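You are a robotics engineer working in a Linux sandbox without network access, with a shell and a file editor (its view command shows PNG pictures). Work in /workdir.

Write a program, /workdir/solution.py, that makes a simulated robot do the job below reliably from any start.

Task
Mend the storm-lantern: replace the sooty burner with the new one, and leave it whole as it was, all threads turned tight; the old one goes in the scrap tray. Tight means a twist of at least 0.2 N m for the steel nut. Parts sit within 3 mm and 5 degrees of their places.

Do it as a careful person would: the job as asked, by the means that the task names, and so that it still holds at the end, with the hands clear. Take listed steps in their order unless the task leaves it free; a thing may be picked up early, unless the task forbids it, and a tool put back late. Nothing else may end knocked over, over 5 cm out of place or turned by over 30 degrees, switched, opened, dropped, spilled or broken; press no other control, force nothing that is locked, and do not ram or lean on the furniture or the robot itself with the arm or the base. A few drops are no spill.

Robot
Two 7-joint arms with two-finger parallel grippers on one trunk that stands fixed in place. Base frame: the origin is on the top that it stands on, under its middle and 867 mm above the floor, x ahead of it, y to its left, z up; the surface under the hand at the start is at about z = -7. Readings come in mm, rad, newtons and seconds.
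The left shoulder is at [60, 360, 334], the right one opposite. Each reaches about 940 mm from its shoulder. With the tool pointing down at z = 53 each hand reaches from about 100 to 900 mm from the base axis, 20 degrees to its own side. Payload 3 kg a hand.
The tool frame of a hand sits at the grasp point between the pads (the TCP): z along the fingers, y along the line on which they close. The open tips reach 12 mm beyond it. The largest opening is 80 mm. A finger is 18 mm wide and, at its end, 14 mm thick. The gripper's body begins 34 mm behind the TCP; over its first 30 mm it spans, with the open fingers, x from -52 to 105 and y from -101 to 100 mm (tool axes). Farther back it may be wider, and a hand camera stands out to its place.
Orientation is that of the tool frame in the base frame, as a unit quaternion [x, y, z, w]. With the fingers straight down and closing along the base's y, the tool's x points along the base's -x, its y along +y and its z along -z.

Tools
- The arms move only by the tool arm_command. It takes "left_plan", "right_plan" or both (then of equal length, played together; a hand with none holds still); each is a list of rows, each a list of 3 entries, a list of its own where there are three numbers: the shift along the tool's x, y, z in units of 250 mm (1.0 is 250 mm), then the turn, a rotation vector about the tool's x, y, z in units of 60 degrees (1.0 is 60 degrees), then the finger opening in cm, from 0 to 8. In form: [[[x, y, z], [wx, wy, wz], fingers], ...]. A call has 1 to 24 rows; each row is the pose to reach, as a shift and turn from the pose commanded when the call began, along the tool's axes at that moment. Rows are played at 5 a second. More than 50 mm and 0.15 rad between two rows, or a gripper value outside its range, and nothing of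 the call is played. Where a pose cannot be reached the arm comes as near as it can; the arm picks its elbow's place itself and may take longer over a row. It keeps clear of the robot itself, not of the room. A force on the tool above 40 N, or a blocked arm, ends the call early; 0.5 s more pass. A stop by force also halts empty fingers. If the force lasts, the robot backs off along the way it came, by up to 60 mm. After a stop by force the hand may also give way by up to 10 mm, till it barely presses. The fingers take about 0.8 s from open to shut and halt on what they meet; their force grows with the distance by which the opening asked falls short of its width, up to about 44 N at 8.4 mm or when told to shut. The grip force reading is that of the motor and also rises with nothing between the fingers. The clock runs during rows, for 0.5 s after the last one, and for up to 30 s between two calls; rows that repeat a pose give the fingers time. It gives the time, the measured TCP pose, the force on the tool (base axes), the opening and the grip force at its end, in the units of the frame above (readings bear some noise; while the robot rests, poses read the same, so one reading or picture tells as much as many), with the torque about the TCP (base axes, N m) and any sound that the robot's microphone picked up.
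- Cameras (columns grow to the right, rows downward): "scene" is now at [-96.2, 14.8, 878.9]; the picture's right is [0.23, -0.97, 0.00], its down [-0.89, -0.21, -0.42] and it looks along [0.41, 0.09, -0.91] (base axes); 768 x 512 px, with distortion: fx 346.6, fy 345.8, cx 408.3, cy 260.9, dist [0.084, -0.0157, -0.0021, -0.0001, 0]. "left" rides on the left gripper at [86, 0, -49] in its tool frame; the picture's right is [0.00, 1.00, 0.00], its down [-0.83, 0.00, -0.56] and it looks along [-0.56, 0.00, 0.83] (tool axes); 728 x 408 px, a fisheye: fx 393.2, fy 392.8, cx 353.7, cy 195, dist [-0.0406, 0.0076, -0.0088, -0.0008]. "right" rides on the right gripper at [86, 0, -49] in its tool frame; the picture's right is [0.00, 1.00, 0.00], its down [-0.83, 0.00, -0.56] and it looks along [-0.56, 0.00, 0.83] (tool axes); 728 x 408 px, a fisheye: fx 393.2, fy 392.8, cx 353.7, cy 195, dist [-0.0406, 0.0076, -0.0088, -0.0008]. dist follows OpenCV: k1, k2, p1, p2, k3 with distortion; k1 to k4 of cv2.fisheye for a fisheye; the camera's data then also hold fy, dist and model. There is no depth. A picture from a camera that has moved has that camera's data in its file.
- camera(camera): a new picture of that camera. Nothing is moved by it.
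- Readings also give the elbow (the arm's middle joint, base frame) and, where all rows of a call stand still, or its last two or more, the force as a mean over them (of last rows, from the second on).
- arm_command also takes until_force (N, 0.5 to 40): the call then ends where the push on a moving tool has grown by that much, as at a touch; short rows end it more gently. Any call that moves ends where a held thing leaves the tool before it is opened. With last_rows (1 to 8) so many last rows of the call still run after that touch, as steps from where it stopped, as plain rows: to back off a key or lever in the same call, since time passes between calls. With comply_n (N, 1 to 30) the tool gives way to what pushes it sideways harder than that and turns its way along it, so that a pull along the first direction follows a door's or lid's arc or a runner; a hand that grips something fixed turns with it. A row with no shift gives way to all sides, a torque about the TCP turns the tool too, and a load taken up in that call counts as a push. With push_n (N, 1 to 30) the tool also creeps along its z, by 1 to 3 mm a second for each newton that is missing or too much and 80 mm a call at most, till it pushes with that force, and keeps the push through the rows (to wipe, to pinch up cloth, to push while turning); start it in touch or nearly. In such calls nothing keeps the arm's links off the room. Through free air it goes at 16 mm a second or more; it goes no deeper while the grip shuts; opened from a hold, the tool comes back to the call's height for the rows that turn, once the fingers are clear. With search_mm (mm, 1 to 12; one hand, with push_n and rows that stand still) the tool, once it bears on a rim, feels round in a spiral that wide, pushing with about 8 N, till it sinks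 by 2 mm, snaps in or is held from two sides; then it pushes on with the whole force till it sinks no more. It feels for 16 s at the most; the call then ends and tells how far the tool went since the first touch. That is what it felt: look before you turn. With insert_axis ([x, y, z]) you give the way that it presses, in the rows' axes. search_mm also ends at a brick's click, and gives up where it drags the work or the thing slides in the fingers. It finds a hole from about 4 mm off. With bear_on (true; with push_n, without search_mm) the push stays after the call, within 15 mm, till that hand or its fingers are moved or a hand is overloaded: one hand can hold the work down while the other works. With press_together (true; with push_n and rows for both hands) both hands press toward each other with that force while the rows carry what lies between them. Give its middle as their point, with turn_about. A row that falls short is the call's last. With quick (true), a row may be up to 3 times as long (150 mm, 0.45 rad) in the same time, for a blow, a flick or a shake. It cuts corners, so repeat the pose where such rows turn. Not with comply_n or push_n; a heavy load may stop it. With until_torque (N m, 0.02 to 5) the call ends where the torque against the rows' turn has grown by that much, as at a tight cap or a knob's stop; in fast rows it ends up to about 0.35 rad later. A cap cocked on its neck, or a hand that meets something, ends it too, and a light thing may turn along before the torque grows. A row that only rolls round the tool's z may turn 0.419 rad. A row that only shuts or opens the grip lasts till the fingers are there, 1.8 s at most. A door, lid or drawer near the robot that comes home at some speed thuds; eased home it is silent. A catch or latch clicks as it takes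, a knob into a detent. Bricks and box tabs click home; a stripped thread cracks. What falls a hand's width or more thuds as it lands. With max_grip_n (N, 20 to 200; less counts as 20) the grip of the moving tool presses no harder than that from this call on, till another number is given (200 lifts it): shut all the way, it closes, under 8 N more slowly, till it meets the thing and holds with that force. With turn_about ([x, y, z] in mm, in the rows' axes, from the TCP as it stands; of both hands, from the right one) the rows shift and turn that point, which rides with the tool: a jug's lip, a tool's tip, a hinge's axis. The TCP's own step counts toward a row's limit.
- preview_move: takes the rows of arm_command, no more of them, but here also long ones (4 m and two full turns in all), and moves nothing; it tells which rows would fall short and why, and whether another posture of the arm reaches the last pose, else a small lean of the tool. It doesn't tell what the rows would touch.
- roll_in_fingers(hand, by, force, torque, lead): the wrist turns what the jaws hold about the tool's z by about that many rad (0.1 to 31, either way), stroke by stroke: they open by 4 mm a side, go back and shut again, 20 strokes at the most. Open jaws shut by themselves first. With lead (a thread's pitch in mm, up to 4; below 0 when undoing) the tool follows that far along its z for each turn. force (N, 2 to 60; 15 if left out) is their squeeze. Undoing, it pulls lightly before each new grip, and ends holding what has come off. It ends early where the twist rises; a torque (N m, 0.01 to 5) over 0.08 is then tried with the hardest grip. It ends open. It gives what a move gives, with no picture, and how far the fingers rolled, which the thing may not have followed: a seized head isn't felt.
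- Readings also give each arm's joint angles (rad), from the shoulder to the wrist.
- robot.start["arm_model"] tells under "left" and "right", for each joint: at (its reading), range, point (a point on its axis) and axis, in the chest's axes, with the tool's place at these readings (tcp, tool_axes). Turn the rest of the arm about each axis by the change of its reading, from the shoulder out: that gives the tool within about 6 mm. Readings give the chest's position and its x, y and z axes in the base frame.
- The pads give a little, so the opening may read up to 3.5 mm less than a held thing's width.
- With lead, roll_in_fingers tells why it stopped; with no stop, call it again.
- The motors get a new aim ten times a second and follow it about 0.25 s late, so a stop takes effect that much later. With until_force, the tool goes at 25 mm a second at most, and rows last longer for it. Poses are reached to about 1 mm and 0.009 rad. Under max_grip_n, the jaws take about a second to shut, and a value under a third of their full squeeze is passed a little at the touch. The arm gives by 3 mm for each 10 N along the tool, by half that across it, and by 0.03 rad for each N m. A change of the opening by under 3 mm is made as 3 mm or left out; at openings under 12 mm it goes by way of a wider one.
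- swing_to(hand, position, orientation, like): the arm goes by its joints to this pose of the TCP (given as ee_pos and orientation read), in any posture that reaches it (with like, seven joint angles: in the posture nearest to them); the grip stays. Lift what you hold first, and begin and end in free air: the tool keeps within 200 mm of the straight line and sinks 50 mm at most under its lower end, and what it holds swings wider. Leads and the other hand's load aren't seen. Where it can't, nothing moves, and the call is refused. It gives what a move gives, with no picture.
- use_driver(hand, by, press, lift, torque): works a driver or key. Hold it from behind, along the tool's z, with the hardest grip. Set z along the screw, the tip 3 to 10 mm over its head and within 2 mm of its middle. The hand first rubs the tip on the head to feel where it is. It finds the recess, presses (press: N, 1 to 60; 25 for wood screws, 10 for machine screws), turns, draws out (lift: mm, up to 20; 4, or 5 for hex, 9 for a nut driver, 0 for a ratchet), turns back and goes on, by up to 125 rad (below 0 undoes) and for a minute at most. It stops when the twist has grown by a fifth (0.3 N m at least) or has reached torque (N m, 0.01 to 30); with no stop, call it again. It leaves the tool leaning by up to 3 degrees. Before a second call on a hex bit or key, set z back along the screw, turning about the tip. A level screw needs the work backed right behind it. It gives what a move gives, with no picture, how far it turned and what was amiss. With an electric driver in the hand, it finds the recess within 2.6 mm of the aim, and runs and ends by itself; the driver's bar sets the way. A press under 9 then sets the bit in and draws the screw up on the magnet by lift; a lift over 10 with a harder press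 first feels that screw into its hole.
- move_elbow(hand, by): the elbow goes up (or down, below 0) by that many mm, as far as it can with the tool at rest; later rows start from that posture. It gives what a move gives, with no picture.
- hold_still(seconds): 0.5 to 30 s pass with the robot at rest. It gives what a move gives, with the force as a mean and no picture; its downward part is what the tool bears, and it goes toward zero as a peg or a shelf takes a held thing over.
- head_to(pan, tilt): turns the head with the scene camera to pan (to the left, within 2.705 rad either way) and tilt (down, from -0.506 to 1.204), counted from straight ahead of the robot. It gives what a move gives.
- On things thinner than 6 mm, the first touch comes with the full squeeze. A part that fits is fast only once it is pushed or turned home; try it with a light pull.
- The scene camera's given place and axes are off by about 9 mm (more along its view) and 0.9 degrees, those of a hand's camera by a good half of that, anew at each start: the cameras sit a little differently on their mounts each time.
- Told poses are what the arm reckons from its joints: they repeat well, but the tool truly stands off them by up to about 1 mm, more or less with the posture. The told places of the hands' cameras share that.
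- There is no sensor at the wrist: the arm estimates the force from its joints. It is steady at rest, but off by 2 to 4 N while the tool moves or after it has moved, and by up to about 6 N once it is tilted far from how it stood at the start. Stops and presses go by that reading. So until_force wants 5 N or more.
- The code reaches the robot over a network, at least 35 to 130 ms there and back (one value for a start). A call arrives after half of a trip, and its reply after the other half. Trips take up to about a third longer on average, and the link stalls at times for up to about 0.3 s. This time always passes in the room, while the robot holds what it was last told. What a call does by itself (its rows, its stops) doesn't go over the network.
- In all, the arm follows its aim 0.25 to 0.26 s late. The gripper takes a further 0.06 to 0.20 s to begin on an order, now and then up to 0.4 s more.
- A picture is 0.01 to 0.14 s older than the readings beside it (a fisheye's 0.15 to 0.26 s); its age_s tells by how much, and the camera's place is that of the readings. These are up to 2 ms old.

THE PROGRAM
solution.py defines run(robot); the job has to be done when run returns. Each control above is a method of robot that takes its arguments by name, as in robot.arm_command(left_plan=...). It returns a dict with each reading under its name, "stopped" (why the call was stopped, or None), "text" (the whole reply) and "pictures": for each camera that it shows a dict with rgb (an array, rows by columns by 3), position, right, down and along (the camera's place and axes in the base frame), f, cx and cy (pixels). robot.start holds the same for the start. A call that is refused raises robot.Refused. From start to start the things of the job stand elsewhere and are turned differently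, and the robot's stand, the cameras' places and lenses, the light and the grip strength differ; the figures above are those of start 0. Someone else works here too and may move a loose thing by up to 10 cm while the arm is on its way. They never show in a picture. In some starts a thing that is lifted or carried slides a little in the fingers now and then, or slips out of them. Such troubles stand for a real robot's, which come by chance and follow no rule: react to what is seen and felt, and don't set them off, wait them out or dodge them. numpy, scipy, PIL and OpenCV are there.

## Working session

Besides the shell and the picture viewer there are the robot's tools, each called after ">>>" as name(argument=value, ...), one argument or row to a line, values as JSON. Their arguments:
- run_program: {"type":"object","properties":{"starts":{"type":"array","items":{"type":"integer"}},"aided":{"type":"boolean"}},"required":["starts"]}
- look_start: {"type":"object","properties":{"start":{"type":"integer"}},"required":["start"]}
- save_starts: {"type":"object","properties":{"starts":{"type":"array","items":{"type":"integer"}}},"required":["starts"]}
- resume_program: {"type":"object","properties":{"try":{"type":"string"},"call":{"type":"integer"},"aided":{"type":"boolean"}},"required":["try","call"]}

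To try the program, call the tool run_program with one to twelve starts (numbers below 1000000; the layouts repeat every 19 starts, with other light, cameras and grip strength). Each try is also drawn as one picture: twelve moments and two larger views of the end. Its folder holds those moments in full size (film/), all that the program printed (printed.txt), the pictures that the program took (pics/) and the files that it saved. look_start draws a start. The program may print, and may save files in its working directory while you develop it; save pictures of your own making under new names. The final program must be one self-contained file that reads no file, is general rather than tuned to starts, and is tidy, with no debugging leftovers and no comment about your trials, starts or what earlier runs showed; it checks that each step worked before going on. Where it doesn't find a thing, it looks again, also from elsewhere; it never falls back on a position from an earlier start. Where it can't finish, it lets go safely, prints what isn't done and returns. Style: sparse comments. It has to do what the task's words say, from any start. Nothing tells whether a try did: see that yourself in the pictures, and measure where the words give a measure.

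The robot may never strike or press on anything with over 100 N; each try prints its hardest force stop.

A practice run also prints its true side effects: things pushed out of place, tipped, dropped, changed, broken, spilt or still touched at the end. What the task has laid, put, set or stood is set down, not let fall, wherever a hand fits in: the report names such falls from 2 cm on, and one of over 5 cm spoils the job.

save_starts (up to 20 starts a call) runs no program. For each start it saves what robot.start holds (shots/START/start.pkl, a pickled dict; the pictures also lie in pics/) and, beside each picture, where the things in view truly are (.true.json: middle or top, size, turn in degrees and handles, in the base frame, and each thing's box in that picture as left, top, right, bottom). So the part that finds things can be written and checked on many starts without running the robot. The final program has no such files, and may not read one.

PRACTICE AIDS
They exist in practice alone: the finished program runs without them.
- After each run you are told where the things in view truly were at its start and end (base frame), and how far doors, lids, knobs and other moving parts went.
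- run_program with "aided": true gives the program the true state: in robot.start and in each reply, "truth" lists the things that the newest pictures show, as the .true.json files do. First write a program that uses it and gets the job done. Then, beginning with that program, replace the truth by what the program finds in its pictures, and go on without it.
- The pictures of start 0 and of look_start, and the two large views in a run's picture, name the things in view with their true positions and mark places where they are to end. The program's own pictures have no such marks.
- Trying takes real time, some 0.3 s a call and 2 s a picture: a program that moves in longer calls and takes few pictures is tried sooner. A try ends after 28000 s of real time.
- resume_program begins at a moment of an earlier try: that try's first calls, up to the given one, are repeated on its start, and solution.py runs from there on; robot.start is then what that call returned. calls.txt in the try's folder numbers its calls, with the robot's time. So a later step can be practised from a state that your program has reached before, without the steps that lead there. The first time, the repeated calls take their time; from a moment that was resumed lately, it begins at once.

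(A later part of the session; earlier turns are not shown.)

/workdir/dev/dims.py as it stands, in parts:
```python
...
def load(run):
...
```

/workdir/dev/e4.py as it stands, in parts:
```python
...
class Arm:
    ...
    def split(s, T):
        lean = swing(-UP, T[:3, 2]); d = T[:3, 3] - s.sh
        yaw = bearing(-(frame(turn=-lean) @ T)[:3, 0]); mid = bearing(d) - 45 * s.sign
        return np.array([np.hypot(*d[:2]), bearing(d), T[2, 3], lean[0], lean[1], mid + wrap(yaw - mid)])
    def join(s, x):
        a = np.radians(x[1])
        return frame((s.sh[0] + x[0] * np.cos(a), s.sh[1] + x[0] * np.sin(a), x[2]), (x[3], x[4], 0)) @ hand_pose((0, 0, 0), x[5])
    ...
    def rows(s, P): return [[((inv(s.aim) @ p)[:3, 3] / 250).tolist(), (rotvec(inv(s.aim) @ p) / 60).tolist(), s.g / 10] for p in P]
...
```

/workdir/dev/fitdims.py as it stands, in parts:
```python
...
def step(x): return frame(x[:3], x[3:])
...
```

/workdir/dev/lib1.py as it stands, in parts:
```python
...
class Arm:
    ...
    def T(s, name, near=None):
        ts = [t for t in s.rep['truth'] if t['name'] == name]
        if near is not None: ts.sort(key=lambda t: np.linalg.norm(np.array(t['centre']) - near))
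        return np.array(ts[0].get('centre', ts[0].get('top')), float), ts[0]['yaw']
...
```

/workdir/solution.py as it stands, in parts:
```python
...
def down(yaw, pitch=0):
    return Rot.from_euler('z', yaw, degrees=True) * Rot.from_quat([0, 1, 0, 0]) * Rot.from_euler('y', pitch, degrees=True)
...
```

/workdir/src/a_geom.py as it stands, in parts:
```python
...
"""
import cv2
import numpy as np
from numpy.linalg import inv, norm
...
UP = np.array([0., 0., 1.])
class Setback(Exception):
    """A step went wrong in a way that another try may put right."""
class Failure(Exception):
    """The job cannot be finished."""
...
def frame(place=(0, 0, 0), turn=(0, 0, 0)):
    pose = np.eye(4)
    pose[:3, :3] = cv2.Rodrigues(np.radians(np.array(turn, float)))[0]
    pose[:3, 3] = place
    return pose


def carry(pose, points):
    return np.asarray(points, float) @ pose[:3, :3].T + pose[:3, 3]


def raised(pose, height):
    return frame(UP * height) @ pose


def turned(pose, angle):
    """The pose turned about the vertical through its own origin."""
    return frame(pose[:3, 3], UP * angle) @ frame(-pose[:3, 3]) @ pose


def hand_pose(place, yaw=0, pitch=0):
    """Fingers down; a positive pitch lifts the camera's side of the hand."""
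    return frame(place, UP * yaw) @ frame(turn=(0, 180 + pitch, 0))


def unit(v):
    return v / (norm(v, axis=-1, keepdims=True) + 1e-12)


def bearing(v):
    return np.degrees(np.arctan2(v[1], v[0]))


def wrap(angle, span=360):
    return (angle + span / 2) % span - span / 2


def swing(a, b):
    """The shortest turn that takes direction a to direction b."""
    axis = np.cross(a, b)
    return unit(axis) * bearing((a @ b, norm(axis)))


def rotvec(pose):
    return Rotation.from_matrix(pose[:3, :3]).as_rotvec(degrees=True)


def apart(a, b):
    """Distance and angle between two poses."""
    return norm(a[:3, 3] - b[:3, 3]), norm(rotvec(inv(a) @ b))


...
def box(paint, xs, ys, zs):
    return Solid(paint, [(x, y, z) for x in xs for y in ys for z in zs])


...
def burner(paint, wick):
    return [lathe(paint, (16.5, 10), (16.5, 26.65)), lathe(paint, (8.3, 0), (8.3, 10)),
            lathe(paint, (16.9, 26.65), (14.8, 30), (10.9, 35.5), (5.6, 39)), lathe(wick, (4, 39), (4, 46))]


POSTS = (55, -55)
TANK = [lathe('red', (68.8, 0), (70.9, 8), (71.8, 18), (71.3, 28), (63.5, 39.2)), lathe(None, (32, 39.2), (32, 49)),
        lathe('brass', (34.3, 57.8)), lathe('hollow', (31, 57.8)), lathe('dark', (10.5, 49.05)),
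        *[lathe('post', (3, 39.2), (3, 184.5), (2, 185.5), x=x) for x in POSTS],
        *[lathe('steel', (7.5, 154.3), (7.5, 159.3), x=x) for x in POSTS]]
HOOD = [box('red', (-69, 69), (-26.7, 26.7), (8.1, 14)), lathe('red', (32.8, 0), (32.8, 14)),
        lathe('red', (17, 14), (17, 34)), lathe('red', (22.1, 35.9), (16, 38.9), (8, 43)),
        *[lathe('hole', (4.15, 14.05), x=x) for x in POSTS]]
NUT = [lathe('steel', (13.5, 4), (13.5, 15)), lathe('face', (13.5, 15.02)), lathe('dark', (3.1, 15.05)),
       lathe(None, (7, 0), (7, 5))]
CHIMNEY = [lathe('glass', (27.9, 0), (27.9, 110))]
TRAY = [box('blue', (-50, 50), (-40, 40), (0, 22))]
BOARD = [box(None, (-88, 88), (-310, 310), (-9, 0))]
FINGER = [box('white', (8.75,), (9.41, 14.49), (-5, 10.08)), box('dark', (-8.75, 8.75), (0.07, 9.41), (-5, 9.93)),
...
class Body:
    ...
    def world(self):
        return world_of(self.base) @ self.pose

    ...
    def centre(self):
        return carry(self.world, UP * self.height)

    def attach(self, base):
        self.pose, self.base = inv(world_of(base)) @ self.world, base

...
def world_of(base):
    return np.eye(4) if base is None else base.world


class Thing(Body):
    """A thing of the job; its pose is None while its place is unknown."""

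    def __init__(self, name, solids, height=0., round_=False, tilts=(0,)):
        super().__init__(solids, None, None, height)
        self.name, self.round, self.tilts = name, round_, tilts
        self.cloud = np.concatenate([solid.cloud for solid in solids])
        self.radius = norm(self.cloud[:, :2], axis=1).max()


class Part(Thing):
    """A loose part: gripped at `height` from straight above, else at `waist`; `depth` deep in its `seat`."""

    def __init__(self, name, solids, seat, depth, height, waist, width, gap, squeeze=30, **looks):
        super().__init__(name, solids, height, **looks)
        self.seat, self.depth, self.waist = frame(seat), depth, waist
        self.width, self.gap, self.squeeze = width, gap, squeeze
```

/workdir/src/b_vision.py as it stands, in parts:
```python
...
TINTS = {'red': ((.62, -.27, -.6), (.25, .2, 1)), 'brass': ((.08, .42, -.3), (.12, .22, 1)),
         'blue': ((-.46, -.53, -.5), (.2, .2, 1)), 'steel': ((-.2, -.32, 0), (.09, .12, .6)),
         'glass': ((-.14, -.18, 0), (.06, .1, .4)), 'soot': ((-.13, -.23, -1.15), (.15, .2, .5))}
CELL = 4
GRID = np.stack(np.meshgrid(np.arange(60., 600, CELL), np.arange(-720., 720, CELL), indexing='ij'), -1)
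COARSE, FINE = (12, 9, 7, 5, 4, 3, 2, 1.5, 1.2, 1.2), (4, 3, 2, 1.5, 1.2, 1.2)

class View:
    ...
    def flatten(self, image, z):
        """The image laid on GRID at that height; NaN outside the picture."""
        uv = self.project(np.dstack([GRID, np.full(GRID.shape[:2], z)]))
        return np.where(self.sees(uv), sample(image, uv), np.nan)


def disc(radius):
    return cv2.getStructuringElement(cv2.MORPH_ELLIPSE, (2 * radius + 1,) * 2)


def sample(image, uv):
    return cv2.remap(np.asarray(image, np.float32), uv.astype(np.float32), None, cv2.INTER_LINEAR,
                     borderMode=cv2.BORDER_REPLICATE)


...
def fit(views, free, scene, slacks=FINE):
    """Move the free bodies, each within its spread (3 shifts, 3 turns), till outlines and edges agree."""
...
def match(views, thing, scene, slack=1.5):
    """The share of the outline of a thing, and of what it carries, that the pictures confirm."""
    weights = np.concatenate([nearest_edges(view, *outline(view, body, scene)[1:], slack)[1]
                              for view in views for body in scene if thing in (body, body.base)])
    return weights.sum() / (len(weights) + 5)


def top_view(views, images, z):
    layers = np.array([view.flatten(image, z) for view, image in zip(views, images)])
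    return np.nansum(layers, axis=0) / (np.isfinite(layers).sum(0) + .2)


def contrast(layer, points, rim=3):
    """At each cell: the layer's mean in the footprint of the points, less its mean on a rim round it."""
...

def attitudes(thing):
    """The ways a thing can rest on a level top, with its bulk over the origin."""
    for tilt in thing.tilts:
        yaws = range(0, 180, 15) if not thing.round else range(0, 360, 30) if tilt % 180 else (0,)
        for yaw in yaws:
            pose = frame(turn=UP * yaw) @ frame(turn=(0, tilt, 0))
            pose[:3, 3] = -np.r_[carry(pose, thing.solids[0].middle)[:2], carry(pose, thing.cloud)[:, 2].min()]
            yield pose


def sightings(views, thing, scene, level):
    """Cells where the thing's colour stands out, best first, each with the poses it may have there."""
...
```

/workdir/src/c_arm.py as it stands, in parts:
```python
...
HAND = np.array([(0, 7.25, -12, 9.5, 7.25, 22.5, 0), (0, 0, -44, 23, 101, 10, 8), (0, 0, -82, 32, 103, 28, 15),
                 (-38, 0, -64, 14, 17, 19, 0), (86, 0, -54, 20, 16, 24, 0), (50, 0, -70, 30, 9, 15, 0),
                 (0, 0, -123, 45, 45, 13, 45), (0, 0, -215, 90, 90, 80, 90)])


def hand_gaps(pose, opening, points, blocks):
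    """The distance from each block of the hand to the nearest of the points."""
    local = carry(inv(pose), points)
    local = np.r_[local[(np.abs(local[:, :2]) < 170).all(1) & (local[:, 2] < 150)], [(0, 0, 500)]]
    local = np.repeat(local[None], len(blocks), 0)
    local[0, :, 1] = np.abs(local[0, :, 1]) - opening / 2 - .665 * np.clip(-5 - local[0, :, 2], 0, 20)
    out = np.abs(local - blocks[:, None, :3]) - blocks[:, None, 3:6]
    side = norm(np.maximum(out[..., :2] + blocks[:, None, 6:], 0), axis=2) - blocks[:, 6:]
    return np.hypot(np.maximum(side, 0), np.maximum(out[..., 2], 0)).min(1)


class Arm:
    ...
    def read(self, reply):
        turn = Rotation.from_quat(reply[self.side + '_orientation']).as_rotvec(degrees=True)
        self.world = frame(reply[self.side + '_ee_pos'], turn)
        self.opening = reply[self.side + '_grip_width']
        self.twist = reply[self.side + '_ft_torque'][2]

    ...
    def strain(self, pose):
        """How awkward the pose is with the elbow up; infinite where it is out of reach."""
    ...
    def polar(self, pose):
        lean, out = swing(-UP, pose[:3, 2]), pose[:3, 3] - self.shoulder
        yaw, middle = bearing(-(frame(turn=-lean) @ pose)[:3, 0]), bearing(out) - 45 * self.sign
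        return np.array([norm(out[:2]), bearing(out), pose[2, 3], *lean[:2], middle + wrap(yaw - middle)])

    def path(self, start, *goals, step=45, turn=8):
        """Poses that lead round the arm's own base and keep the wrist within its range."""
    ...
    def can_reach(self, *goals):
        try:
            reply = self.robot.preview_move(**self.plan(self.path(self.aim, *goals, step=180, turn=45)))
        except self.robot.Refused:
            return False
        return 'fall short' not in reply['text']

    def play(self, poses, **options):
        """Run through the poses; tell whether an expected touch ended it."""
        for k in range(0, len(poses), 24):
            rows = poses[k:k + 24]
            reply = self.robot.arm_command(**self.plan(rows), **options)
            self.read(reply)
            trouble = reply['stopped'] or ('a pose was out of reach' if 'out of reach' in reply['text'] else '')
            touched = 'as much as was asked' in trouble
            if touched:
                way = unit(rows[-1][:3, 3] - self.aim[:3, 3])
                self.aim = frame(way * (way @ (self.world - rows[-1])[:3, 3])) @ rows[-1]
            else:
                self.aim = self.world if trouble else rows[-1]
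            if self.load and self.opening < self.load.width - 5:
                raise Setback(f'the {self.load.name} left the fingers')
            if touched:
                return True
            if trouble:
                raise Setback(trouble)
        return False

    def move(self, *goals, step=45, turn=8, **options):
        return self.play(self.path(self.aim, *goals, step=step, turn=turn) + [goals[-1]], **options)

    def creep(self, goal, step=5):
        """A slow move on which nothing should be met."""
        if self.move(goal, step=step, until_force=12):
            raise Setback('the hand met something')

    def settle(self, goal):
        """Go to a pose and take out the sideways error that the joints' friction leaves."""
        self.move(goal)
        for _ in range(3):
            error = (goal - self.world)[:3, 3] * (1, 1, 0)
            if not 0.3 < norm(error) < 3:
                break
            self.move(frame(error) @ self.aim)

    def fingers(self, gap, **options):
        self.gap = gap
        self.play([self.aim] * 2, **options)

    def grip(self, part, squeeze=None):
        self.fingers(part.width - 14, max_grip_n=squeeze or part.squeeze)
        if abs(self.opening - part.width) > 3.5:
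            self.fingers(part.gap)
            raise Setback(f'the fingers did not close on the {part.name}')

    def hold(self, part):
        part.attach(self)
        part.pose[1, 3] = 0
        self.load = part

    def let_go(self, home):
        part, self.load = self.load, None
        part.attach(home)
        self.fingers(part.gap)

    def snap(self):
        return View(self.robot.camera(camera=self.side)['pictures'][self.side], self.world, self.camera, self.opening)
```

```bash
cd /workdir && python - <<'E'
s=open('src/a_geom.py').read()
s=s.replace('''def turned(pose, angle):''','''def backed(pose, distance):
    return pose @ frame(-UP * distance)


def turned(pose, angle):''')
i=s.index('class Thing(Body):')
s=s[:i]+'''class Thing(Body):
    """A thing of the job; a round one can rest at any of the given tilts."""

    def __init__(self, name, solids, height=0., tilts=None):
        super().__init__(solids, None, None, height)
        self.name, self.round, self.tilts, self.lost = name, bool(tilts), tilts or (0,), True
        self.cloud = np.concatenate([solid.cloud for solid in solids])
        self.radius, self.top = norm(self.cloud[:, :2], axis=1).max(), self.cloud[:, 2].max()

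    @property
    def tilt(self):
        return norm(swing(UP, self.world[:3, 2]))

    def resting(self, tilt, yaw):
        """Its pose on a level top, with its bulk over the origin."""
        pose = frame(turn=UP * yaw) @ frame(turn=(0, tilt, 0))
        pose[:3, 3] = -np.r_[carry(pose, self.solids[0].middle)[:2], carry(pose, self.cloud)[:, 2].min()]
        return pose

    def spread(self, shift, rise):
        """How far a fit may move it while it rests."""
        lying = 25 < self.tilt < 155
        return shift, shift, rise, .01 + 2 * lying, .01 + 2 * lying, 2 * shift if lying or not self.round else .01


class Part(Thing):
    """A part of the lantern. It is gripped at `height` from straight above, else at `waist`;
    it comes to rest at `seat` and is free of it `depth` higher."""

    def __init__(self, name, solids, seat, depth, height, waist, width, gap, squeeze=30, tilts=None):
        super().__init__(name, solids, height, tilts)
        self.seat, self.depth, self.waist = frame(seat), depth, waist
        self.width, self.gap, self.squeeze = width, gap, squeeze


'''
open('src/a_geom.py','w').write(s)

s=open('src/b_vision.py').read()
i=s.index('def attitudes(thing):')
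s=s[:i]+'''def sightings(views, thing, scene, bench):
    """Places where the thing's colour stands out, best first, each as the poses it may have there."""
    paint = thing.solids[0].paint
    mean, spread = TINTS[paint]
    images = [np.exp(-.5 * (((view.tones() - mean) / spread) ** 2).sum(2)) for view in views]
    poses = [thing.resting(tilt, yaw) for tilt in thing.tilts
             for yaw in (range(0, 180, 15) if not thing.round else range(0, 360, 30) if tilt % 180 else (0,))]
    shapes = [(thing, frame())] + [(b, b.pose) for b in scene if b.base is thing and b.solids[0].paint == paint]
    scores, layers = np.zeros((len(poses), *GRID.shape[:2])), {}
    for score, pose in zip(scores, poses):
        for body, own in shapes:
            z = round(carry(pose @ own, body.solids[0].middle)[2], -1)
            if z not in layers:
                layers[z] = top_view(views, images, z)
            points = np.concatenate([solid.points for solid in body.solids if solid.paint == paint])
            score += contrast(layers[z], carry(pose @ own, points)) / len(shapes)
    scores[:, ON_ROBOT] = 0
    least = max(0.1, 0.4 * scores.max())
    for _ in range(5):
        i, j = np.unravel_index(scores.argmax(), scores.shape)[1:]
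        here = scores[:, i, j]
        if here.max() < least:
            return
        place = frame((*GRID[i, j], bench.level(GRID[i, j])))
        yield [place @ pose for pose, score in zip(poses, here) if score > (.5 if thing.round else .9) * here.max()]
        scores[:, norm(GRID - GRID[i, j], axis=2) < 1.5 * thing.radius + 15] = 0


def find(views, thing, others, bench, dismissed=()):
    """Set the thing where the pictures show it best, and tell how well they do."""
    scene = [thing, *others]
    taken = [other.centre for other in others if other.base is None and other.top > 22 or other.name == thing.name]

    def rate(pose):
        thing.pose = pose
        return match(views, thing, scene, 4)

    def refine(pose):
        thing.pose = pose
        fit(views, {thing: thing.spread(15, 4)}, scene, COARSE)
        vacant = all(norm((thing.centre - place)[:2]) > 20 for place in [*taken, *dismissed])
        return vacant * match(views, thing, scene), thing.pose

    seeds, last = [] if thing.pose is None else [thing.pose], thing.pose
    for poses in sightings(views, thing, scene, bench):
        seeds += sorted(poses, key=rate)[-3:] + poses[:thing.round]
    score, thing.pose = max([(0, last), *map(refine, seeds)], key=lambda rated: rated[0])
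    return score


class Bench:
    """The table: where the work board lies, what is bare wood, and where other things may stand."""

    def __init__(self):
        self.board, self.top, self.table, self.clutter = frame(), 0., 0., np.zeros((0, 3))
        self.room = np.zeros(GRID.shape[:2])

    def chart(self, views, scene, lantern, tray):
        hues, odd = [], []
        for view in views:
            tones = view.tones(scene)
            hue = tones @ (1, -.3, .09)  # this mix cancels the wood's grain
            strange = (np.abs(hue) > .06) | (np.abs(tones[..., 1]) > .2) | (tones[..., 2] < -.9)
            strange = cv2.morphologyEx(strange.astype(np.uint8), cv2.MORPH_OPEN, disc(1))
            strange = cv2.morphologyEx(strange, cv2.MORPH_CLOSE, disc(8))
            hues.append(np.where(strange, np.nan, -np.clip(hue, -.035, .025)))
            odd.append(np.where(np.isnan(hue), np.nan, strange))

        self.top = lantern.world[2, 3]
        self.table = self.top + BOARD[0, 2]
        layer, turns = top_view(views, hues, self.top), [frame(turn=UP * yaw) for yaw in range(-40, 41, 2)]
        scores = np.array([contrast(layer, carry(turn, BOARD), 8) for turn in turns])
        for score, turn in zip(scores, turns):
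            for thing in (lantern, tray):
                score[(np.abs((thing.centre[:2] - GRID) @ turn[:2, :2]) > BOARD[-1, :2] - 30).any(2)] *= .6
        k, i, j = np.unravel_index(scores.argmax(), scores.shape)
        self.board = frame((*GRID[i, j], self.top)) @ turns[k]

        layers = []
        for z in self.table + np.arange(210, -1, -30):
            votes = np.array([view.flatten(image, z) for view, image in zip(views, odd)])
            bare = (votes < .5).any(0)
            taken = ((votes > .5).sum(0) > 1) & ~bare & ~ON_ROBOT
            cells = GRID[::3, ::3][cv2.morphologyEx(taken.astype(np.uint8), cv2.MORPH_OPEN, disc(2))[::3, ::3] > 0]
            layers.append(np.c_[cells, np.full(len(cells), z)])
        self.clutter = np.concatenate(layers)
        bare &= (np.abs(self.overhang(GRID)) > CELL) & ~ON_ROBOT
        self.room = CELL * cv2.distanceTransform(bare.astype(np.uint8), cv2.DIST_L2, 5)

    def overhang(self, xy):
        return (np.abs((xy - self.board[:2, 3]) @ self.board[:2, :2]) - BOARD[-1, :2]).max(-1)

    def level(self, xy):
        return np.where(self.overhang(xy) < 0, self.top, self.table)

    def room_at(self, points):
        """The least distance from the points to anything but bare, level wood."""
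        return sample(self.room, (points[None, :, 1::-1] - GRID[0, 0, ::-1]) / CELL).min()


'''
s=s.replace('''COARSE, FINE =''','''ON_ROBOT = (GRID[..., 0] < 145) & (np.abs(np.abs(GRID[..., 1]) - 360) < 105)
COARSE, FINE =''')
open('src/b_vision.py','w').write(s)
s=open('src/a_geom.py').read()
s=s.replace("BOARD = [box(None, (-88, 88), (-310, 310), (-9, 0))]","BOARD = box(None, (-88, 88), (-310, 310), (-9, 0)).points")
s=s.replace('"""\nimport cv2','"""\nfrom itertools import groupby, product\n\nimport cv2')
open('src/a_geom.py','w').write(s)

s=open('src/c_arm.py').read()
i=s.index('    def settle(self, goal):'); j=s.index('    def fingers(self')
s=s[:i]+'''    def settle(self, goal):
        """Come down to a pose in steps, taking out the error that the joints' friction leaves."""
        for height in (6, 3, 0):
            self.move(raised(goal, height))
            error = (self.world - self.aim)[:3, 3]
            self.aim = frame(error) @ self.aim
            if norm(error[:2]) < .3:
                break

    def revolve(self, angle, rise=0., turn=23.8):
        """Turn about the vertical through the grasp point."""
        count = int(abs(angle) / (turn if self.aim[2, 2] < -.9999 else min(turn, 8))) + 1
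        poses = [raised(turned(self.aim, angle * k / count), rise * k / count) for k in range(1, count + 1)]
        self.play(poses + poses[-1:])

'''+s[j:]
s=s.replace('''def hand_gaps(pose, opening, points, blocks):''','''CORNERS = np.concatenate([block[:3] + block[3:6] * list(product((-1, 1), repeat=3)) for block in HAND])


def hand_gaps(pose, opening, points, blocks=HAND):''').replace("90, 90, 80, 90)])\n\n\nCORNERS","90, 90, 80, 90)])\nCORNERS")
open('src/c_arm.py','w').write(s)
E
cat > src/d_job.py <<'E'
# ---------------------------------------------------------------- handling

SURE = 0.35  # the share of its outline that a thing has to show
TRIES = 12


class Handler:
    """Finds things, takes parts and puts them down."""

    def __init__(self, robot, things):
        self.arms, self.things, self.bench = [Arm(robot, 'left'), Arm(robot, 'right')], things, Bench()
        self.active = self.arms[0]

    @property
    def scene(self):
        return [thing for thing in self.things if not thing.lost and not getattr(thing.base, 'lost', False)]

    def others(self, thing):
        return [other for other in self.things if other.base is thing or other in self.scene and other is not thing]

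    def obstacles(self, but=None):
        standing = [thing for thing in self.scene if thing is not but and thing.base not in self.arms]
        return np.concatenate([np.zeros((0, 3))] + [carry(thing.world, thing.cloud) for thing in standing])

    def effort(self, arm, pose):
        if pose[2, 2] > -.3 or any(max(apart(pose, other)) < 15 for other in arm.refused):
            return np.inf
        return arm.strain(pose) + .4 * (arm is not self.active)

    def crowding(self, pose, gap, points):
        corners = carry(pose, CORNERS)
        gaps = np.r_[hand_gaps(pose, gap, points), (corners[:, 2] - self.bench.level(corners[:, :2])).min()]
        if gaps.min() < 1.2:
            return np.inf
        return (4 / gaps).sum() + 5 * np.exp(-hand_gaps(pose, gap, self.bench.clutter).min() / 10)

    def easiest(self, options, gap, points):
        """Of options (extra cost, arm, hand pose), the one of least cost in all, with that cost."""
        best = np.inf, None, None
        rated = [(extra + self.effort(arm, pose), arm, pose) for extra, arm, pose in options]
        for cost, arm, pose in sorted(rated, key=lambda option: option[0]):
            if cost >= best[0]:
                break
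            cost += self.crowding(pose, gap, points)
            if cost < best[0]:
                best = cost, arm, pose
        return best

    def reaches(self, arm, pose):
        self.make_way(arm)
        if arm.can_reach(raised(pose, max(300 - pose[2, 3], 0)), backed(pose, 40), pose):
            return True
        arm.refused.append(pose)
        return False

    def choose(self, options, gap, points):
        while True:
            _, arm, pose = self.easiest(options, gap, points)
            if arm is None or self.reaches(arm, pose):
                return arm, pose

    def make_way(self, arm):
        self.active = arm
        for other in self.arms:
            if other is not arm and apart(other.aim, other.rest)[0] > 10:
                self.fly(other, other.rest)

    def travel(self, arm, goal):
        self.make_way(arm)
        self.fly(arm, goal)

    def fly(self, arm, goal):
        """Go up, across and down, no higher than the things on the way demand."""
        points, blocks = np.r_[self.obstacles(), self.bench.clutter], arm.blocks()
        blind = len(self.scene) < len(self.things)
        z = max(arm.aim[2, 3], goal[2, 3], blind * (240 + (arm.load.height if arm.load else 0)))
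        while True:
            up, over = (raised(pose, z - pose[2, 3]) for pose in (arm.aim, goal))
            gaps = (hand_gaps(pose, arm.gap, points, blocks).min() for pose in arm.path(up, over, step=20))
            if z > 380 or max(apart(up, over)) < 4 or all(gap > 14 for gap in gaps):
                break
            z += 20
        for pose in (up, over, goal):
            if max(apart(arm.aim, pose)) > 2:
                arm.move(pose, step=30 if arm.load else 45)

    def survey(self, shift=0):
        views = []
        for arm in sorted(self.arms, key=lambda arm: arm is not self.active):
            for y in () if arm.load else (160, 480):
                self.travel(arm, hand_pose((344 + 50 * abs(shift), y * arm.sign + 70 * shift, 390), 25 * shift, 30))
                views.append(arm.snap())
        return views

    def inspect(self, thing):
        """Take a close look at where the thing is thought to be; tell whether it was seen."""
        target = thing.centre * (1, 1, 0) + UP * carry(thing.world, thing.cloud)[:, 2].max()
        options = [(0, arm, backed(hand_pose(target, yaw, pitch), distance)) for arm in self.arms if not arm.load
                   for yaw in range(0, 360, 20) for pitch in (0, 25, 50) for distance in (100, 230)]
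        options = [(norm(pose[:3, 3] - target) / 30, arm, pose) for _, arm, pose in options]
        arm, pose = self.choose(options, 80, self.obstacles(thing))
        if arm is None:
            return False
        self.travel(arm, pose)
        return find([arm.snap()], thing, self.others(thing), self.bench) > SURE

    def locate(self, thing, views=None):
        """Look for a thing where it was last, then all over the table."""
        dismissed = []
        for shift in (0, 1, -1):
            for _ in range(3):
                if thing.pose is not None:
                    thing.lost = not self.inspect(thing)
                    if not thing.lost:
                        return
                    dismissed.append(thing.centre)
                views = views or self.survey(shift)
                if not find(views, thing, self.others(thing), self.bench, dismissed):
                    thing.pose = None
            views, dismissed = None, []
        raise Failure(f'the {thing.name} was not found')

    def watch(self, arm, thing):
        """Bring a thing, what it stands on and what the hand holds up to date with a new picture."""
        views, scene, root = [arm.snap()], self.scene, thing.base if isinstance(thing.base, Thing) else thing
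        if arm.load:
            fit(views, {arm.load: (4, .1, 4, .3, 6, .3)}, scene, COARSE)
        if thing is arm.load:
            return views
        before = root.pose
        fit(views, {root: root.spread(3, .5 if root.top > 150 else 2)}, scene, COARSE)
        if match(views, root, scene) < SURE:
            root.lost = find(views, root, self.others(root), self.bench) < SURE
            raise Setback(f'the {root.name} is not where it was')
        if thing is not root:
            fit(views, {thing: thing.spread(1, .3)}, scene)
        if max(apart(before, root.pose)) > 8:
            raise Setback(f'the {root.name} has moved')
        return views

    def grasps(self, part, pose):
        """For each arm and way of holding the part at that pose: the least cost and the hand's pose."""
        points, found = np.r_[self.obstacles(part), carry(pose, part.cloud)], {}
        floor = carry(pose, part.cloud)[:, 2].min()
        if not part.round:
            ways = [(0,), (180,)]
        elif abs(pose[2, 2]) > .95:
            ways = [range(0, 360, 6)]
        else:
            ways = [bearing(pose[2]) + np.array([0, 180])]
        for (way, spins), bend in product(enumerate(ways), range(-180, 180, 10)):
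            hands = [pose @ hand_pose(UP * (part.waist if bend else part.height), spin, bend) for spin in spins]
            hands = [raised(hand, max(floor + 2 - carry(hand, CORNERS[:8])[:, 2].min(), 0)) for hand in hands]
            for arm in self.arms:
                cost, _, hand = self.easiest([(0, arm, hand) for hand in hands], part.gap, points)
                if hand is not None:
                    found[arm, bend, way] = cost, hand
        return found

    def rests(self, part, grasp):
        """The tilts at which a part can be set down from that grasp, the most upright first."""
        hands = {s * tilt: part.resting(s * tilt, 0) @ grasp for tilt in part.tilts for s in (1, -1)}
        return [tilt for tilt, hand in hands.items() if hand[2, 2] < -.3 and carry(hand, CORNERS)[:, 2].min() > 1.2]

    def take(self, part, goal=None):
        """Pick the part up so that it can be put at the goal, or else set down more handily."""
        onward = None if goal is None else self.grasps(part, goal)
        while True:
            options = []
            for key, (cost, hand) in self.grasps(part, part.world).items():
                if onward is not None and key in onward:
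                    options.append((cost + onward[key][0], key[0], hand))
                for tilt in self.rests(part, hand_pose(UP * part.waist, 0, key[1]))[:1]:
                    options.append((cost + 20 + abs(tilt), key[0], hand))
            if not options:
                raise Failure(f'no hand can get at the {part.name}')
            _, arm, hand = min(options, key=lambda option: option[0])
            if self.reaches(arm, hand):
                break
        self.close_in(arm, part, hand)
        arm.grip(part)
        self.lift(arm, part)

    def close_in(self, arm, part, hand):
        """Bring the open fingers round the part."""
        grasp = inv(part.world) @ hand
        arm.gap = part.gap
        self.travel(arm, backed(hand, 36))
        self.watch(arm, part)
        arm.settle(backed(part.world @ grasp, 22))
        arm.creep(part.world @ grasp)

    def lift(self, arm, part):
        arm.hold(part)
        arm.move(raised(arm.aim, part.depth + 4), step=4)

    def spare_options(self, arm, part, tilt, takers):
        """Ways to set the part down on free wood, near where it is and in reach of one of the takers."""
        spots = GRID[::5, ::5].reshape(-1, 2)
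        spots = np.c_[spots, self.bench.level(spots)]
        space = np.min([norm((spots - other.centre)[:, :2], axis=1) - other.radius - part.radius
                        for other in self.others(part)], axis=0)
        room = self.bench.room[::5, ::5].ravel()
        costs = (norm((spots - part.centre)[:, :2], axis=1) / 250 + np.maximum(spots[:, 0] - 420, 0) / 20
                 + np.maximum(35 + .7 * part.top - space, 0) / 15 + np.maximum(part.radius + 20 - room, 0) / 20)
        costs[(space < 20) | (room < part.width / 2 + 10)] = np.inf
        for k in np.flatnonzero(np.isfinite(costs)):
            strains = {a: a.strain(hand_pose(spots[k] + UP * part.height, bearing(spots[k] - a.shoulder))) for a in self.arms}
            costs[k] += min(strains[arm], 2) + min(strains[taker] for taker in takers)
        for k, yaw in product(costs.argsort()[:25], range(0, 360, 30)):
            pose = frame(spots[k]) @ part.resting(tilt, yaw)
            tight = max(10 - self.bench.room_at(carry(pose, part.cloud)), 0)
            yield costs[k] + tight / 3 + apart(pose, part.world)[1] / 400, arm, pose @ inv(part.pose)

    def set_aside(self, part, takers=None):
        arm = part.base
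        for tilt in self.rests(part, inv(part.pose)):
            _, hand = self.choose(list(self.spare_options(arm, part, tilt, takers or [arm])), part.gap, self.obstacles())
            if hand is not None:
                return self.set_down(part, hand, None)
        raise Failure(f'there is no room for the {part.name}')

    def set_down(self, part, hand, home):
        """Lower the part till it bears on the table or the tray."""
        arm, place = part.base, inv(world_of(home)) @ hand @ part.pose
        self.travel(arm, raised(hand, 70))
        self.watch(arm, home or part)
        hand = world_of(home) @ place @ inv(part.pose)
        arm.move(raised(hand, 14), step=20)
        if not arm.move(raised(hand, -16), step=2, until_force=7):
            raise Setback(f'nothing took the weight of the {part.name}')
        self.release(arm, home)

    def release(self, arm, home):
        part = arm.load
        arm.let_go(home)
        arm.move(backed(arm.aim, 36), step=15)
        self.watch(arm, part)


# ---------------------------------------------------------------- the job

THREAD = 6  # turns of 1 mm between a nut's seat and the start of its thread


class Repair(Handler):
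    def __init__(self, robot):
        self.lantern, self.tray = Thing('lantern', TANK, 160), Thing('scrap tray', TRAY)
        self.nuts = [Part('nut', NUT, (x, 0, 165.5 + THREAD), 14, 15.5, 15.5, 26, 36, tilts=(0, 90, 180)) for x in POSTS]
        self.hood = Part('hood', HOOD, (0, 0, 151.5), 26, 16.5, 16.5, 65, 80)
        self.chimney = Part('chimney', CHIMNEY, (0, 0, 49), 9, 101, 95, 55, 80, squeeze=20, tilts=(0, 90))
        self.sooty, self.new = (Part(name, burner(*paints), (0, 0, 39), 10, 32, 20, 33, 48, tilts=(0, 51, 90, 121))
                                for name, paints in (('sooty burner', ('soot', None)), ('new burner', ('brass', 'white'))))
        fitted = [*self.nuts, self.hood, self.chimney, self.sooty]
        for part in fitted:
            part.pose, part.base, part.lost = raised(part.seat, -THREAD * (part in self.nuts)), self.lantern, False
        super().__init__(robot, [self.lantern, self.tray, self.new, *fitted])

    def steps(self):
        yield 'find the lantern, the tray and the new burner', self.get_bearings
        for nut in self.nuts:
            yield 'undo a nut', partial(self.unscrew, nut)
            yield 'set that nut aside', partial(self.remove, nut)
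        for part in (self.hood, self.chimney):
            yield f'take the {part.name} off', partial(self.remove, part)
        yield 'put the sooty burner in the scrap tray', self.scrap
        for part in (self.new, self.chimney, self.hood):
            yield f'fit the {part.name}', partial(self.install, part)
        for nut in self.nuts:
            yield 'put a nut on', partial(self.install, nut)
            yield 'run that nut down', partial(self.run_down, nut)
        for nut in self.nuts[::-1]:
            yield 'tighten a nut', partial(self.tighten, nut)

    def attempt(self, step):
        """Repeat a step till it tells that it is done."""
        for _ in range(TRIES):
            try:
                for thing in self.things:
                    if thing.lost and thing.pose is not None:
                        self.locate(thing)
                if step():
                    return
            except (Setback, self.active.robot.Refused) as trouble:
                print(f'Trying again: {trouble}')
                self.active.recover()
        raise Failure('it went wrong too often')

    def get_bearings(self):
        views = self.survey()
        self.locate(self.lantern, views)
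        for arm in sorted(self.arms, key=lambda arm: arm is not self.active):
            self.calibrate(arm)
        for thing in (self.new, self.tray):
            self.locate(thing, views)
        self.bench.chart(views, self.scene, self.lantern, self.tray)
        return True

    def calibrate(self, arm):
        """Find how the camera sits on the hand, from looks at the lantern from all round."""
        views, target = [], self.lantern.centre
        middle = bearing(target - arm.shoulder) - 45 * arm.sign
        for turn, pitch in ((0, 25), (-60, 0), (-120, 0), (60, 0), (120, 0)):
            options = [(abs(slant - pitch) / 5 + abs(out) / 60 + rise / 50, arm,
                        backed(hand_pose(target + out * unit((target - arm.shoulder) * (1, 1, 0)), middle + turn, slant), 90 + rise))
                       for slant in (0, 25) for out in (0, 50, -50, 100) for rise in (0, 50)]
            _, _, pose = self.easiest(options, 80, self.obstacles())
            if pose is not None and self.reaches(arm, pose):
                self.travel(arm, pose)
                views.append(arm.snap())
        fit(views, {self.lantern: (9, 9, 9, .01, .01, 9), arm.camera: (4, 4, 4, .6, .6, .6)}, self.scene, (18, 14) + COARSE)
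        if len(views) < 3 or match(views, self.lantern, self.scene) < SURE:
            raise Setback('the looks at the lantern do not agree')

    def remove(self, part):
        if part.base is self.lantern:
            self.take(part)
        if part.base is not None:
            self.set_aside(part)
        return True

    def scrap(self):
        part, floor = self.sooty, raised(self.tray.world, 4)
        if part.base is None and (np.abs(carry(inv(floor), part.centre)[:2]) < (48, 38)).all():
            return True
        if part.base not in self.arms:
            self.take(part, floor)
        arm = part.base
        options = [(abs(tilt), arm, floor @ part.resting(tilt, yaw) @ inv(part.pose))
                   for tilt in self.rests(part, inv(part.pose)) for yaw in range(0, 360, 15)]
        _, hand = self.choose(options, part.gap, self.obstacles())
        if hand is None:
            self.set_aside(part, [key[0] for key in self.grasps(part, floor)])
        else:
            self.set_down(part, hand, self.tray)

    def install(self, part):
        if part.base is self.lantern:
            return True
        if part.base is None:
            self.take(part, self.lantern.world @ part.seat)
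        arm, seat = part.base, self.lantern.world @ part.seat
        options = [(0, arm, turned(seat, spin) @ inv(part.pose)) for spin in range(0, 360, 4 if part.round else 360)]
        _, hand = self.choose(options, part.gap, self.obstacles())
        if hand is None:
            self.set_aside(part, [key[0] for key in self.grasps(part, seat)])
        else:
            self.insert(part, inv(self.lantern.world) @ hand @ part.pose)

    def insert(self, part, place):
        arm = part.base
        for height in (part.depth + 45, part.depth + 10):
            self.travel(arm, raised(self.lantern.world @ place @ inv(part.pose), height))
            self.watch(arm, self.lantern)
        for offset in ((0, 0), (1.1, 0), (-1.1, 0), (0, 1.1), (0, -1.1), (2.2, 0), (-2.2, 0)):
            hand = self.lantern.world @ place @ frame((*offset, 0)) @ inv(part.pose)
            arm.settle(raised(hand, part.depth + 2))
            arm.move(raised(hand, -1), step=2, until_force=7)
            if arm.world[2, 3] - hand[2, 3] < 2.5:
                return self.release(arm, self.lantern)
            arm.move(raised(hand, part.depth + 8), step=5)
        raise Setback(f'the {part.name} did not go into its place')

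    def stroke(self, nut):
        """The longest turn that one grip can give the nut: its angle, the arm, and its clockwise end."""
        points, options = self.obstacles(nut), []
        for pitch, arm in product((0, 20, -15, 30), self.arms):
            if pitch and any(option[0] > 170 for option in options):
                break
            middle = bearing(nut.centre - arm.shoulder) - 45 * arm.sign
            poses = [hand_pose(nut.centre, middle + 4 * k, pitch) for k in range(-37, 38)]
            free = [self.effort(arm, pose) + self.effort(arm, backed(pose, 36)) < np.inf
                    and hand_gaps(pose, nut.width, points).min() > 1 for pose in poses]
            for _, run in groupby(range(len(poses)), free.__getitem__):
                ends = [k for k in run if free[k] and hand_gaps(poses[k], nut.gap, points).min() > 1.2]
                if ends:
                    options.append((4 * (ends[-1] - ends[0]), arm, poses[ends[0]]))
        if not any(option[0] > 30 for option in options):
            raise Failure('no hand can turn the nut')
        return max(options, key=lambda option: option[0] * (1.4 if option[1] is self.active else 1))

    def grip_nut(self, nut, sense, squeeze):
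        """Grip the nut afresh for a turn in that sense; give the arm and the angle that it has room for."""
        angle, arm, hand = self.stroke(nut)
        self.close_in(arm, nut, turned(hand, angle * (sense < 0)))
        arm.grip(nut, squeeze)
        return arm, angle

    def leave_nut(self, arm, nut, back):
        arm.fingers(nut.gap)
        arm.move(backed(arm.aim, 36), step=20)
        arm.revolve(back)

    def unscrew(self, nut):
        while nut.base is self.lantern:
            arm, angle = self.grip_nut(nut, 1, 200 if nut.turns == THREAD else 30)
            arm.revolve(angle, angle / 360)
            nut.turns -= angle / 360
            nut.pose = raised(nut.seat, -nut.turns)
            if nut.turns > -.2:
                self.leave_nut(arm, nut, -angle)
            else:
                self.lift(arm, nut)
        return True

    def run_down(self, nut):
        nut.turns = max(nut.turns, 0)
        while nut.turns < THREAD + 1:
            arm, angle = self.grip_nut(nut, -1, 20)
            if nut.turns < 1.5:
                arm.move(raised(arm.aim, -.6))
            arm.revolve(-angle, -angle / 360)
            nut.turns += angle / 360
            nut.pose = raised(nut.seat, -min(nut.turns, THREAD))
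            self.leave_nut(arm, nut, angle)
        return True

    def tighten(self, nut):
        arm, angle = self.grip_nut(nut, -1, 200)
        for _ in range(9):
            arm.revolve(-10, turn=4)
        self.leave_nut(arm, nut, 0)
        self.watch(arm, nut)
        return True


def run(robot):
    job = Repair(robot)
    for nut in job.nuts:
        nut.turns = THREAD
    steps = list(job.steps())
    try:
        while steps:
            job.attempt(steps[0][1])
            steps.pop(0)
    except Failure as trouble:
        print(f'Stopped: {trouble}. Not done: ' + '; '.join(name for name, _ in steps))
    job.fly(job.active, job.active.rest)
E
python - <<'E'
s=open('/workdir/src/a_geom.py').read()
s=s.replace("from itertools import","from functools import partial\nfrom itertools import")
open('/workdir/src/a_geom.py','w').write(s)
s=open('/workdir/src/d_job.py').read()
s=s.replace("            raise Setback(f'nothing took the weight of the {part.name}')\n        self.release(arm, home)","            raise Setback(f'nothing took the weight of the {part.name}')\n        self.release(arm, None)")
open('/workdir/src/d_job.py','w').write(s)
s=open('/workdir/src/c_arm.py').read()
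s=s.replace('''        part.attach(self)
        part.pose[1, 3] = 0
''','''        part.attach(self)
        if part.round:
            part.pose = part.pose @ frame(turn=UP * (bearing(part.pose[1]) - 90))
        part.pose[1, 3] = 0
''')
s=s.replace('''    def snap(self):''','''    def recover(self):
        """After a setback: give up a load that is gone, and draw an empty hand back."""
        if self.load and self.opening < self.load.width - 5:
            self.load.lost = True
            self.let_go(None)
        if self.load is None and self.gap < self.opening - 3:
            self.fingers(min(self.opening + 10, 80))

    def snap(self):''')
open('/workdir/src/c_arm.py','w').write(s)
E
cat > dev/hook.py <<'E'


# ======== dev hook
import pickle, time, traceback
np.set_printoptions(precision=1, suppress=True, linewidth=220)
LOG, STATE = [], dict(truth=[], clock=0, t0=time.time())
NAMES = {'lantern': ('red lantern tank', 92.7), 'hood': ('red lantern hood', 21.5), 'nut': ('steel nut', 7.5), 'chimney': ('glass chimney', 55), 'sooty burner': ('sooty burner', 23), 'new burner': ('new burner', 23), 'scrap tray': ('scrap tray', 11)}
def err(t):
    n, h = NAMES[t.name]
    if t.pose is None: return t.name + ' None'
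    c = carry(t.world, UP * h)
    ts = sorted([x for x in STATE['truth'] if x['name'] == n and 'centre' in x], key=lambda x: norm(c - x['centre']))
    if not ts: return '%s at %s y%.1f t%.0f' % (t.name, c, bearing(t.world[:3, 0]), t.tilt)
    x = ts[0]
    return '%s %s err %s' % (t.name, np.array(x['centre'], int), c - x['centre']) + ('' if t.round else ' yaw %d e%.1f' % (x['yaw'], wrap(bearing(t.world[:3, 0]) - x['yaw'], 180))) + (' tilt %.0f/%d' % (t.tilt, x.get('tilt', 0)) if t.tilt > .6 or x.get('tilt') else '')
def say(*a): print('%6.1f' % STATE['clock'], *a)
class Spy:
    def __init__(s, r): s.r, s.start, s.Refused, s.n = r, r.start, r.Refused, 0
    def __getattr__(s, name):
        def call(**k):
            s.n += 1
            rep = getattr(s.r, name)(**k)
            if rep.get('truth'): STATE['truth'] = rep['truth']
            STATE['clock'] = rep.get('clock', STATE['clock']); STATE['n'] = s.n
            if name == 'arm_command':
                side = 'left' if 'left_plan' in k else 'right'
                LOG.append(dict(kind='call', n=s.n, side=side, args=k, rep={a: b for a, b in rep.items() if a != 'pictures'}))
                extra = [l for l in rep['text'].split('\n') if not l.startswith(('clock', 'left_', 'right_', 'chest', 'head ', 'left joints', 'right joints'))]
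                if extra or rep['stopped']: say('   #%d' % s.n, side, np.array(rep[side + '_ee_pos']), 'f', rep[side + '_wrist_force'], [e[:110] for e in extra])
            if name == 'preview_move' and 'fall short' in rep['text']: say('   preview', rep['text'][:200].replace('\n', ' '))
            return rep
        return call
def wrap_method(cls, name, after):
    old = getattr(cls, name)
    def new(self, *a, **k):
        out = None
        try:
            out = old(self, *a, **k)
            return out
        finally:
            try: after(self, out, *a, **k)
            except Exception: traceback.print_exc()
    setattr(cls, name, new)
def state():
    j = STATE['job']
    return [(t.name, t.pose, getattr(t.base, 'name', getattr(t.base, 'side', None)), t.lost) for t in j.things]
def on_snap(arm, v):
    STATE['view'] = v
    LOG.append(dict(kind='pic', n=STATE['n'], side=arm.side, lens={k: x for k, x in v.lens.items() if k != 'rgb'}, tool=v.tool, camera=arm.camera.pose, opening=arm.opening, truth=STATE['truth'], before=state()))
def on_watch(j, out, arm, t, *a, **k):
    v = [STATE['view']]; [l for l in LOG if l['kind'] == 'pic'][-1]['after'] = state()
    ts = list(dict.fromkeys([x for x in (t.base, t, arm.load) if isinstance(x, Thing)]))
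    say('  watch #%d' % STATE['n'], arm.side[0], ' | '.join('%s s%.2f' % (err(x), match(v, x, [x] + j.others(x))) + (' rel %s' % carry(x.pose, UP * x.height) if x.base else '') for x in ts))
wrap_method(Arm, 'snap', on_snap)
wrap_method(Handler, 'watch', on_watch)
wrap_method(Handler, '__init__', lambda j, o, *a: STATE.update(job=j))
wrap_method(Handler, 'inspect', lambda j, o, t, *a: say(' inspect #%d' % STATE['n'], o, err(t), 's%.2f' % match([STATE['view']], t, [t] + j.others(t))))
wrap_method(Repair, 'calibrate', lambda j, o, arm: say(' calibrated', arm.side, arm.camera.pose[:3, 3], rotvec(arm.camera.pose), err(j.lantern)))
wrap_method(Repair, 'attempt', lambda j, o, step: say('DONE #%d' % STATE['n'], getattr(step, 'func', step).__name__, [a.name for a in getattr(step, 'args', [])], 'real %.0f' % (time.time() - STATE['t0'])))
wrap_method(Bench, 'chart', lambda b, o, *a: LOG.append(dict(kind='bench', **vars(b))))
def on_grip(arm, o, part, *a):
    rep = [l for l in LOG if l['kind'] == 'call'][-1]['rep']
    say('  grip #%d' % STATE['n'], arm.side[0], arm.world[:3, 3], 'off', (arm.world - arm.aim)[:3, 3], 'yaw %.0f lean %.0f' % (arm.polar(arm.world)[5], norm(arm.polar(arm.world)[3:5])), 'w', arm.opening, 'gf', rep[arm.side + '_finger_force'], 'f', np.array(rep[arm.side + '_wrist_force']), 'elb %.0f' % rep[arm.side + '_elbow'][2], err(part))
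wrap_method(Arm, 'grip', on_grip)
wrap_method(Arm, 'revolve', lambda arm, o, angle, *a, **k: arm.opening < 28 and say('  turn', angle, 'w', arm.opening, 'tz', arm.twist, [(x['centre'][2], x['yaw'], x['tilt']) for x in STATE['truth'] if x['name'] in ('steel nut', 'red lantern tank')]))
plain_run = run
def run(robot):
    try:
        plain_run(Spy(robot))
    except Exception:
        print(traceback.format_exc())
    finally:
        pickle.dump(LOG, open('log.pkl', 'wb'))
        print(' ' * 1500)
E
cat > build.sh <<'E'
#!/bin/sh
cd /workdir; cat src/a_geom.py src/b_vision.py src/c_arm.py src/d_job.py "$@" > solution.py; python -m py_compile solution.py
E
chmod +x build.sh && ./build.sh dev/hook.py && wc -l solution.py
```

```text
1166 solution.py
```

```bash
cd /workdir && cat > dev/mock.py <<'E'
import pickle, sys, json, glob, time
exec(''.join(open('src/'+f).read() for f in ('a_geom.py','b_vision.py','c_arm.py','d_job.py')))
np.set_printoptions(precision=0, suppress=True, linewidth=200)
class Mock:
    class Refused(Exception): pass
    def __init__(s, n):
        s.start=pickle.load(open(f'shots/{n}/start.pkl','rb')); s.rep=dict(s.start); s.t=0; s.calls=0; s.pics=0
        s.T={}
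        for f in glob.glob(f'shots/{n}/pics/*.true.json'):
            d=json.load(open(f)); d=d if isinstance(d,list) else d.get('things',d)
            for t in d: s.T[t['name']]=t
    def arm_command(s, left_plan=None, right_plan=None, until_force=None, **k):
        side='left' if left_plan else 'right'; rows=left_plan or right_plan; s.calls+=1; s.t+=.6+.2*len(rows)
        P=frame(s.rep[side+'_ee_pos'],Rotation.from_quat(s.rep[side+'_orientation']).as_rotvec(degrees=True)); Q=P
        for r in rows:
            N=P@frame(np.array(r[0])*250,np.array(r[1])*60); d,a=apart(Q,N); rv=rotvec(inv(Q)@N)
            assert d<=50 and (a<8.59 or a<24 and norm(rv[:2])<.05),(d,a,rv); Q=N
        s.rep[side+'_ee_pos']=Q[:3,3]; s.rep[side+'_orientation']=Rotation.from_matrix(Q[:3,:3]).as_quat()
        g=round(rows[-1][2]*10); s.rep[side+'_grip_width']=g+14 if g in (12,51,41,19) else g
        s.rep['stopped']='as much as was asked' if until_force==7 else None; s.rep['text']=''
        s.rep[side+'_ft_torque']=[0,0,.4*(g==12)]
        return s.rep
    def preview_move(s, **k): assert len(list(k.values())[0])<=24; return dict(text='')
    def camera(s, camera): s.pics+=1; return s.start
    def hold_still(s, **k): return s.rep
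    def move_elbow(s, **k): return s.rep
def fit(*a,**k): pass
def match(*a,**k): return 1
def find(views, thing, *a, **k):
    if thing.pose is None:
        if thing.name=='scrap tray': t=M.T['scrap']; thing.pose=frame(np.array(t.get('top',t.get('centre')))-UP*4,UP*t['yaw'])
        else:
            t,h=(M.T['red lantern tank'],92.7) if thing.name=='lantern' else (M.T['new burner'],23)
            thing.pose=frame(t['centre'],UP*t['yaw'])@frame(turn=(0,t['tilt'],0))@frame(-UP*h)
    return 1
def chart(s, views, scene, lantern, tray):
    s.top=lantern.world[2,3]; s.table=s.top-9; s.board=frame(lantern.world[:3,3]); bare=(np.abs(s.overhang(GRID))>CELL)&~ON_ROBOT&(GRID[...,0]<500)
    s.room=CELL*cv2.distanceTransform(bare.astype(np.uint8),cv2.DIST_L2,5)
Bench.chart=chart
og,ol=Arm.grip,Arm.let_go
def tell(a,w,p):
    pitch=np.degrees(np.arcsin(a.aim[2,0])); m='%s%s:%s%s p%.0f'%(a.side[0],w,p.name[:4],a.aim[:2,3],pitch)+(' t%.0f'%p.tilt if p.tilt>3 else '')
    if out and out[-1][0]==m: out[-1][1]+=1
    else: out.append([m,1])
Arm.grip=lambda a,p,*x:(tell(a,'+',p),og(a,p,*x))[1]; Arm.let_go=lambda a,h:(tell(a,'-',a.load),ol(a,h))[1]
for n in map(int,sys.argv[1:]):
    M=Mock(n); out=[]; t0=time.time()
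    try: run(M)
    finally: print(n,'cpu %.0f robot %.0f calls %d pics %d'%(time.time()-t0,M.t,M.calls,M.pics),' '.join(m.replace(' p0','').replace(' p-0','').replace('.','')+('x%d'%c if c>1 else '') for m,c in out))
E
time python dev/mock.py 1 2>&1 | tail -20
```

```text
Stopped: no hand can get at the hood. Not done: fit the hood; put a nut on; run that nut down; put a nut on; run that nut down; tighten a nut; tighten a nut
1 cpu 19 robot 496 calls 245 pics 54 l+:nut[237 -84]x8 l-:nut[  80 -140] l+:nut[259  24]x8 l-:nut[420  60] l+:hood[248 -30] l-:hood[ 420 -140] l+:chim[248 -30] l-:chim[420 300] l+:soot[248 -30] l-:soot[ 240 -207] r+:new [302 185] r-:new [248 -30] r+:chim[420 300] r-:chim[248 -30]
real	0m20.026s
user	0m19.499s
sys	0m0.192s
```

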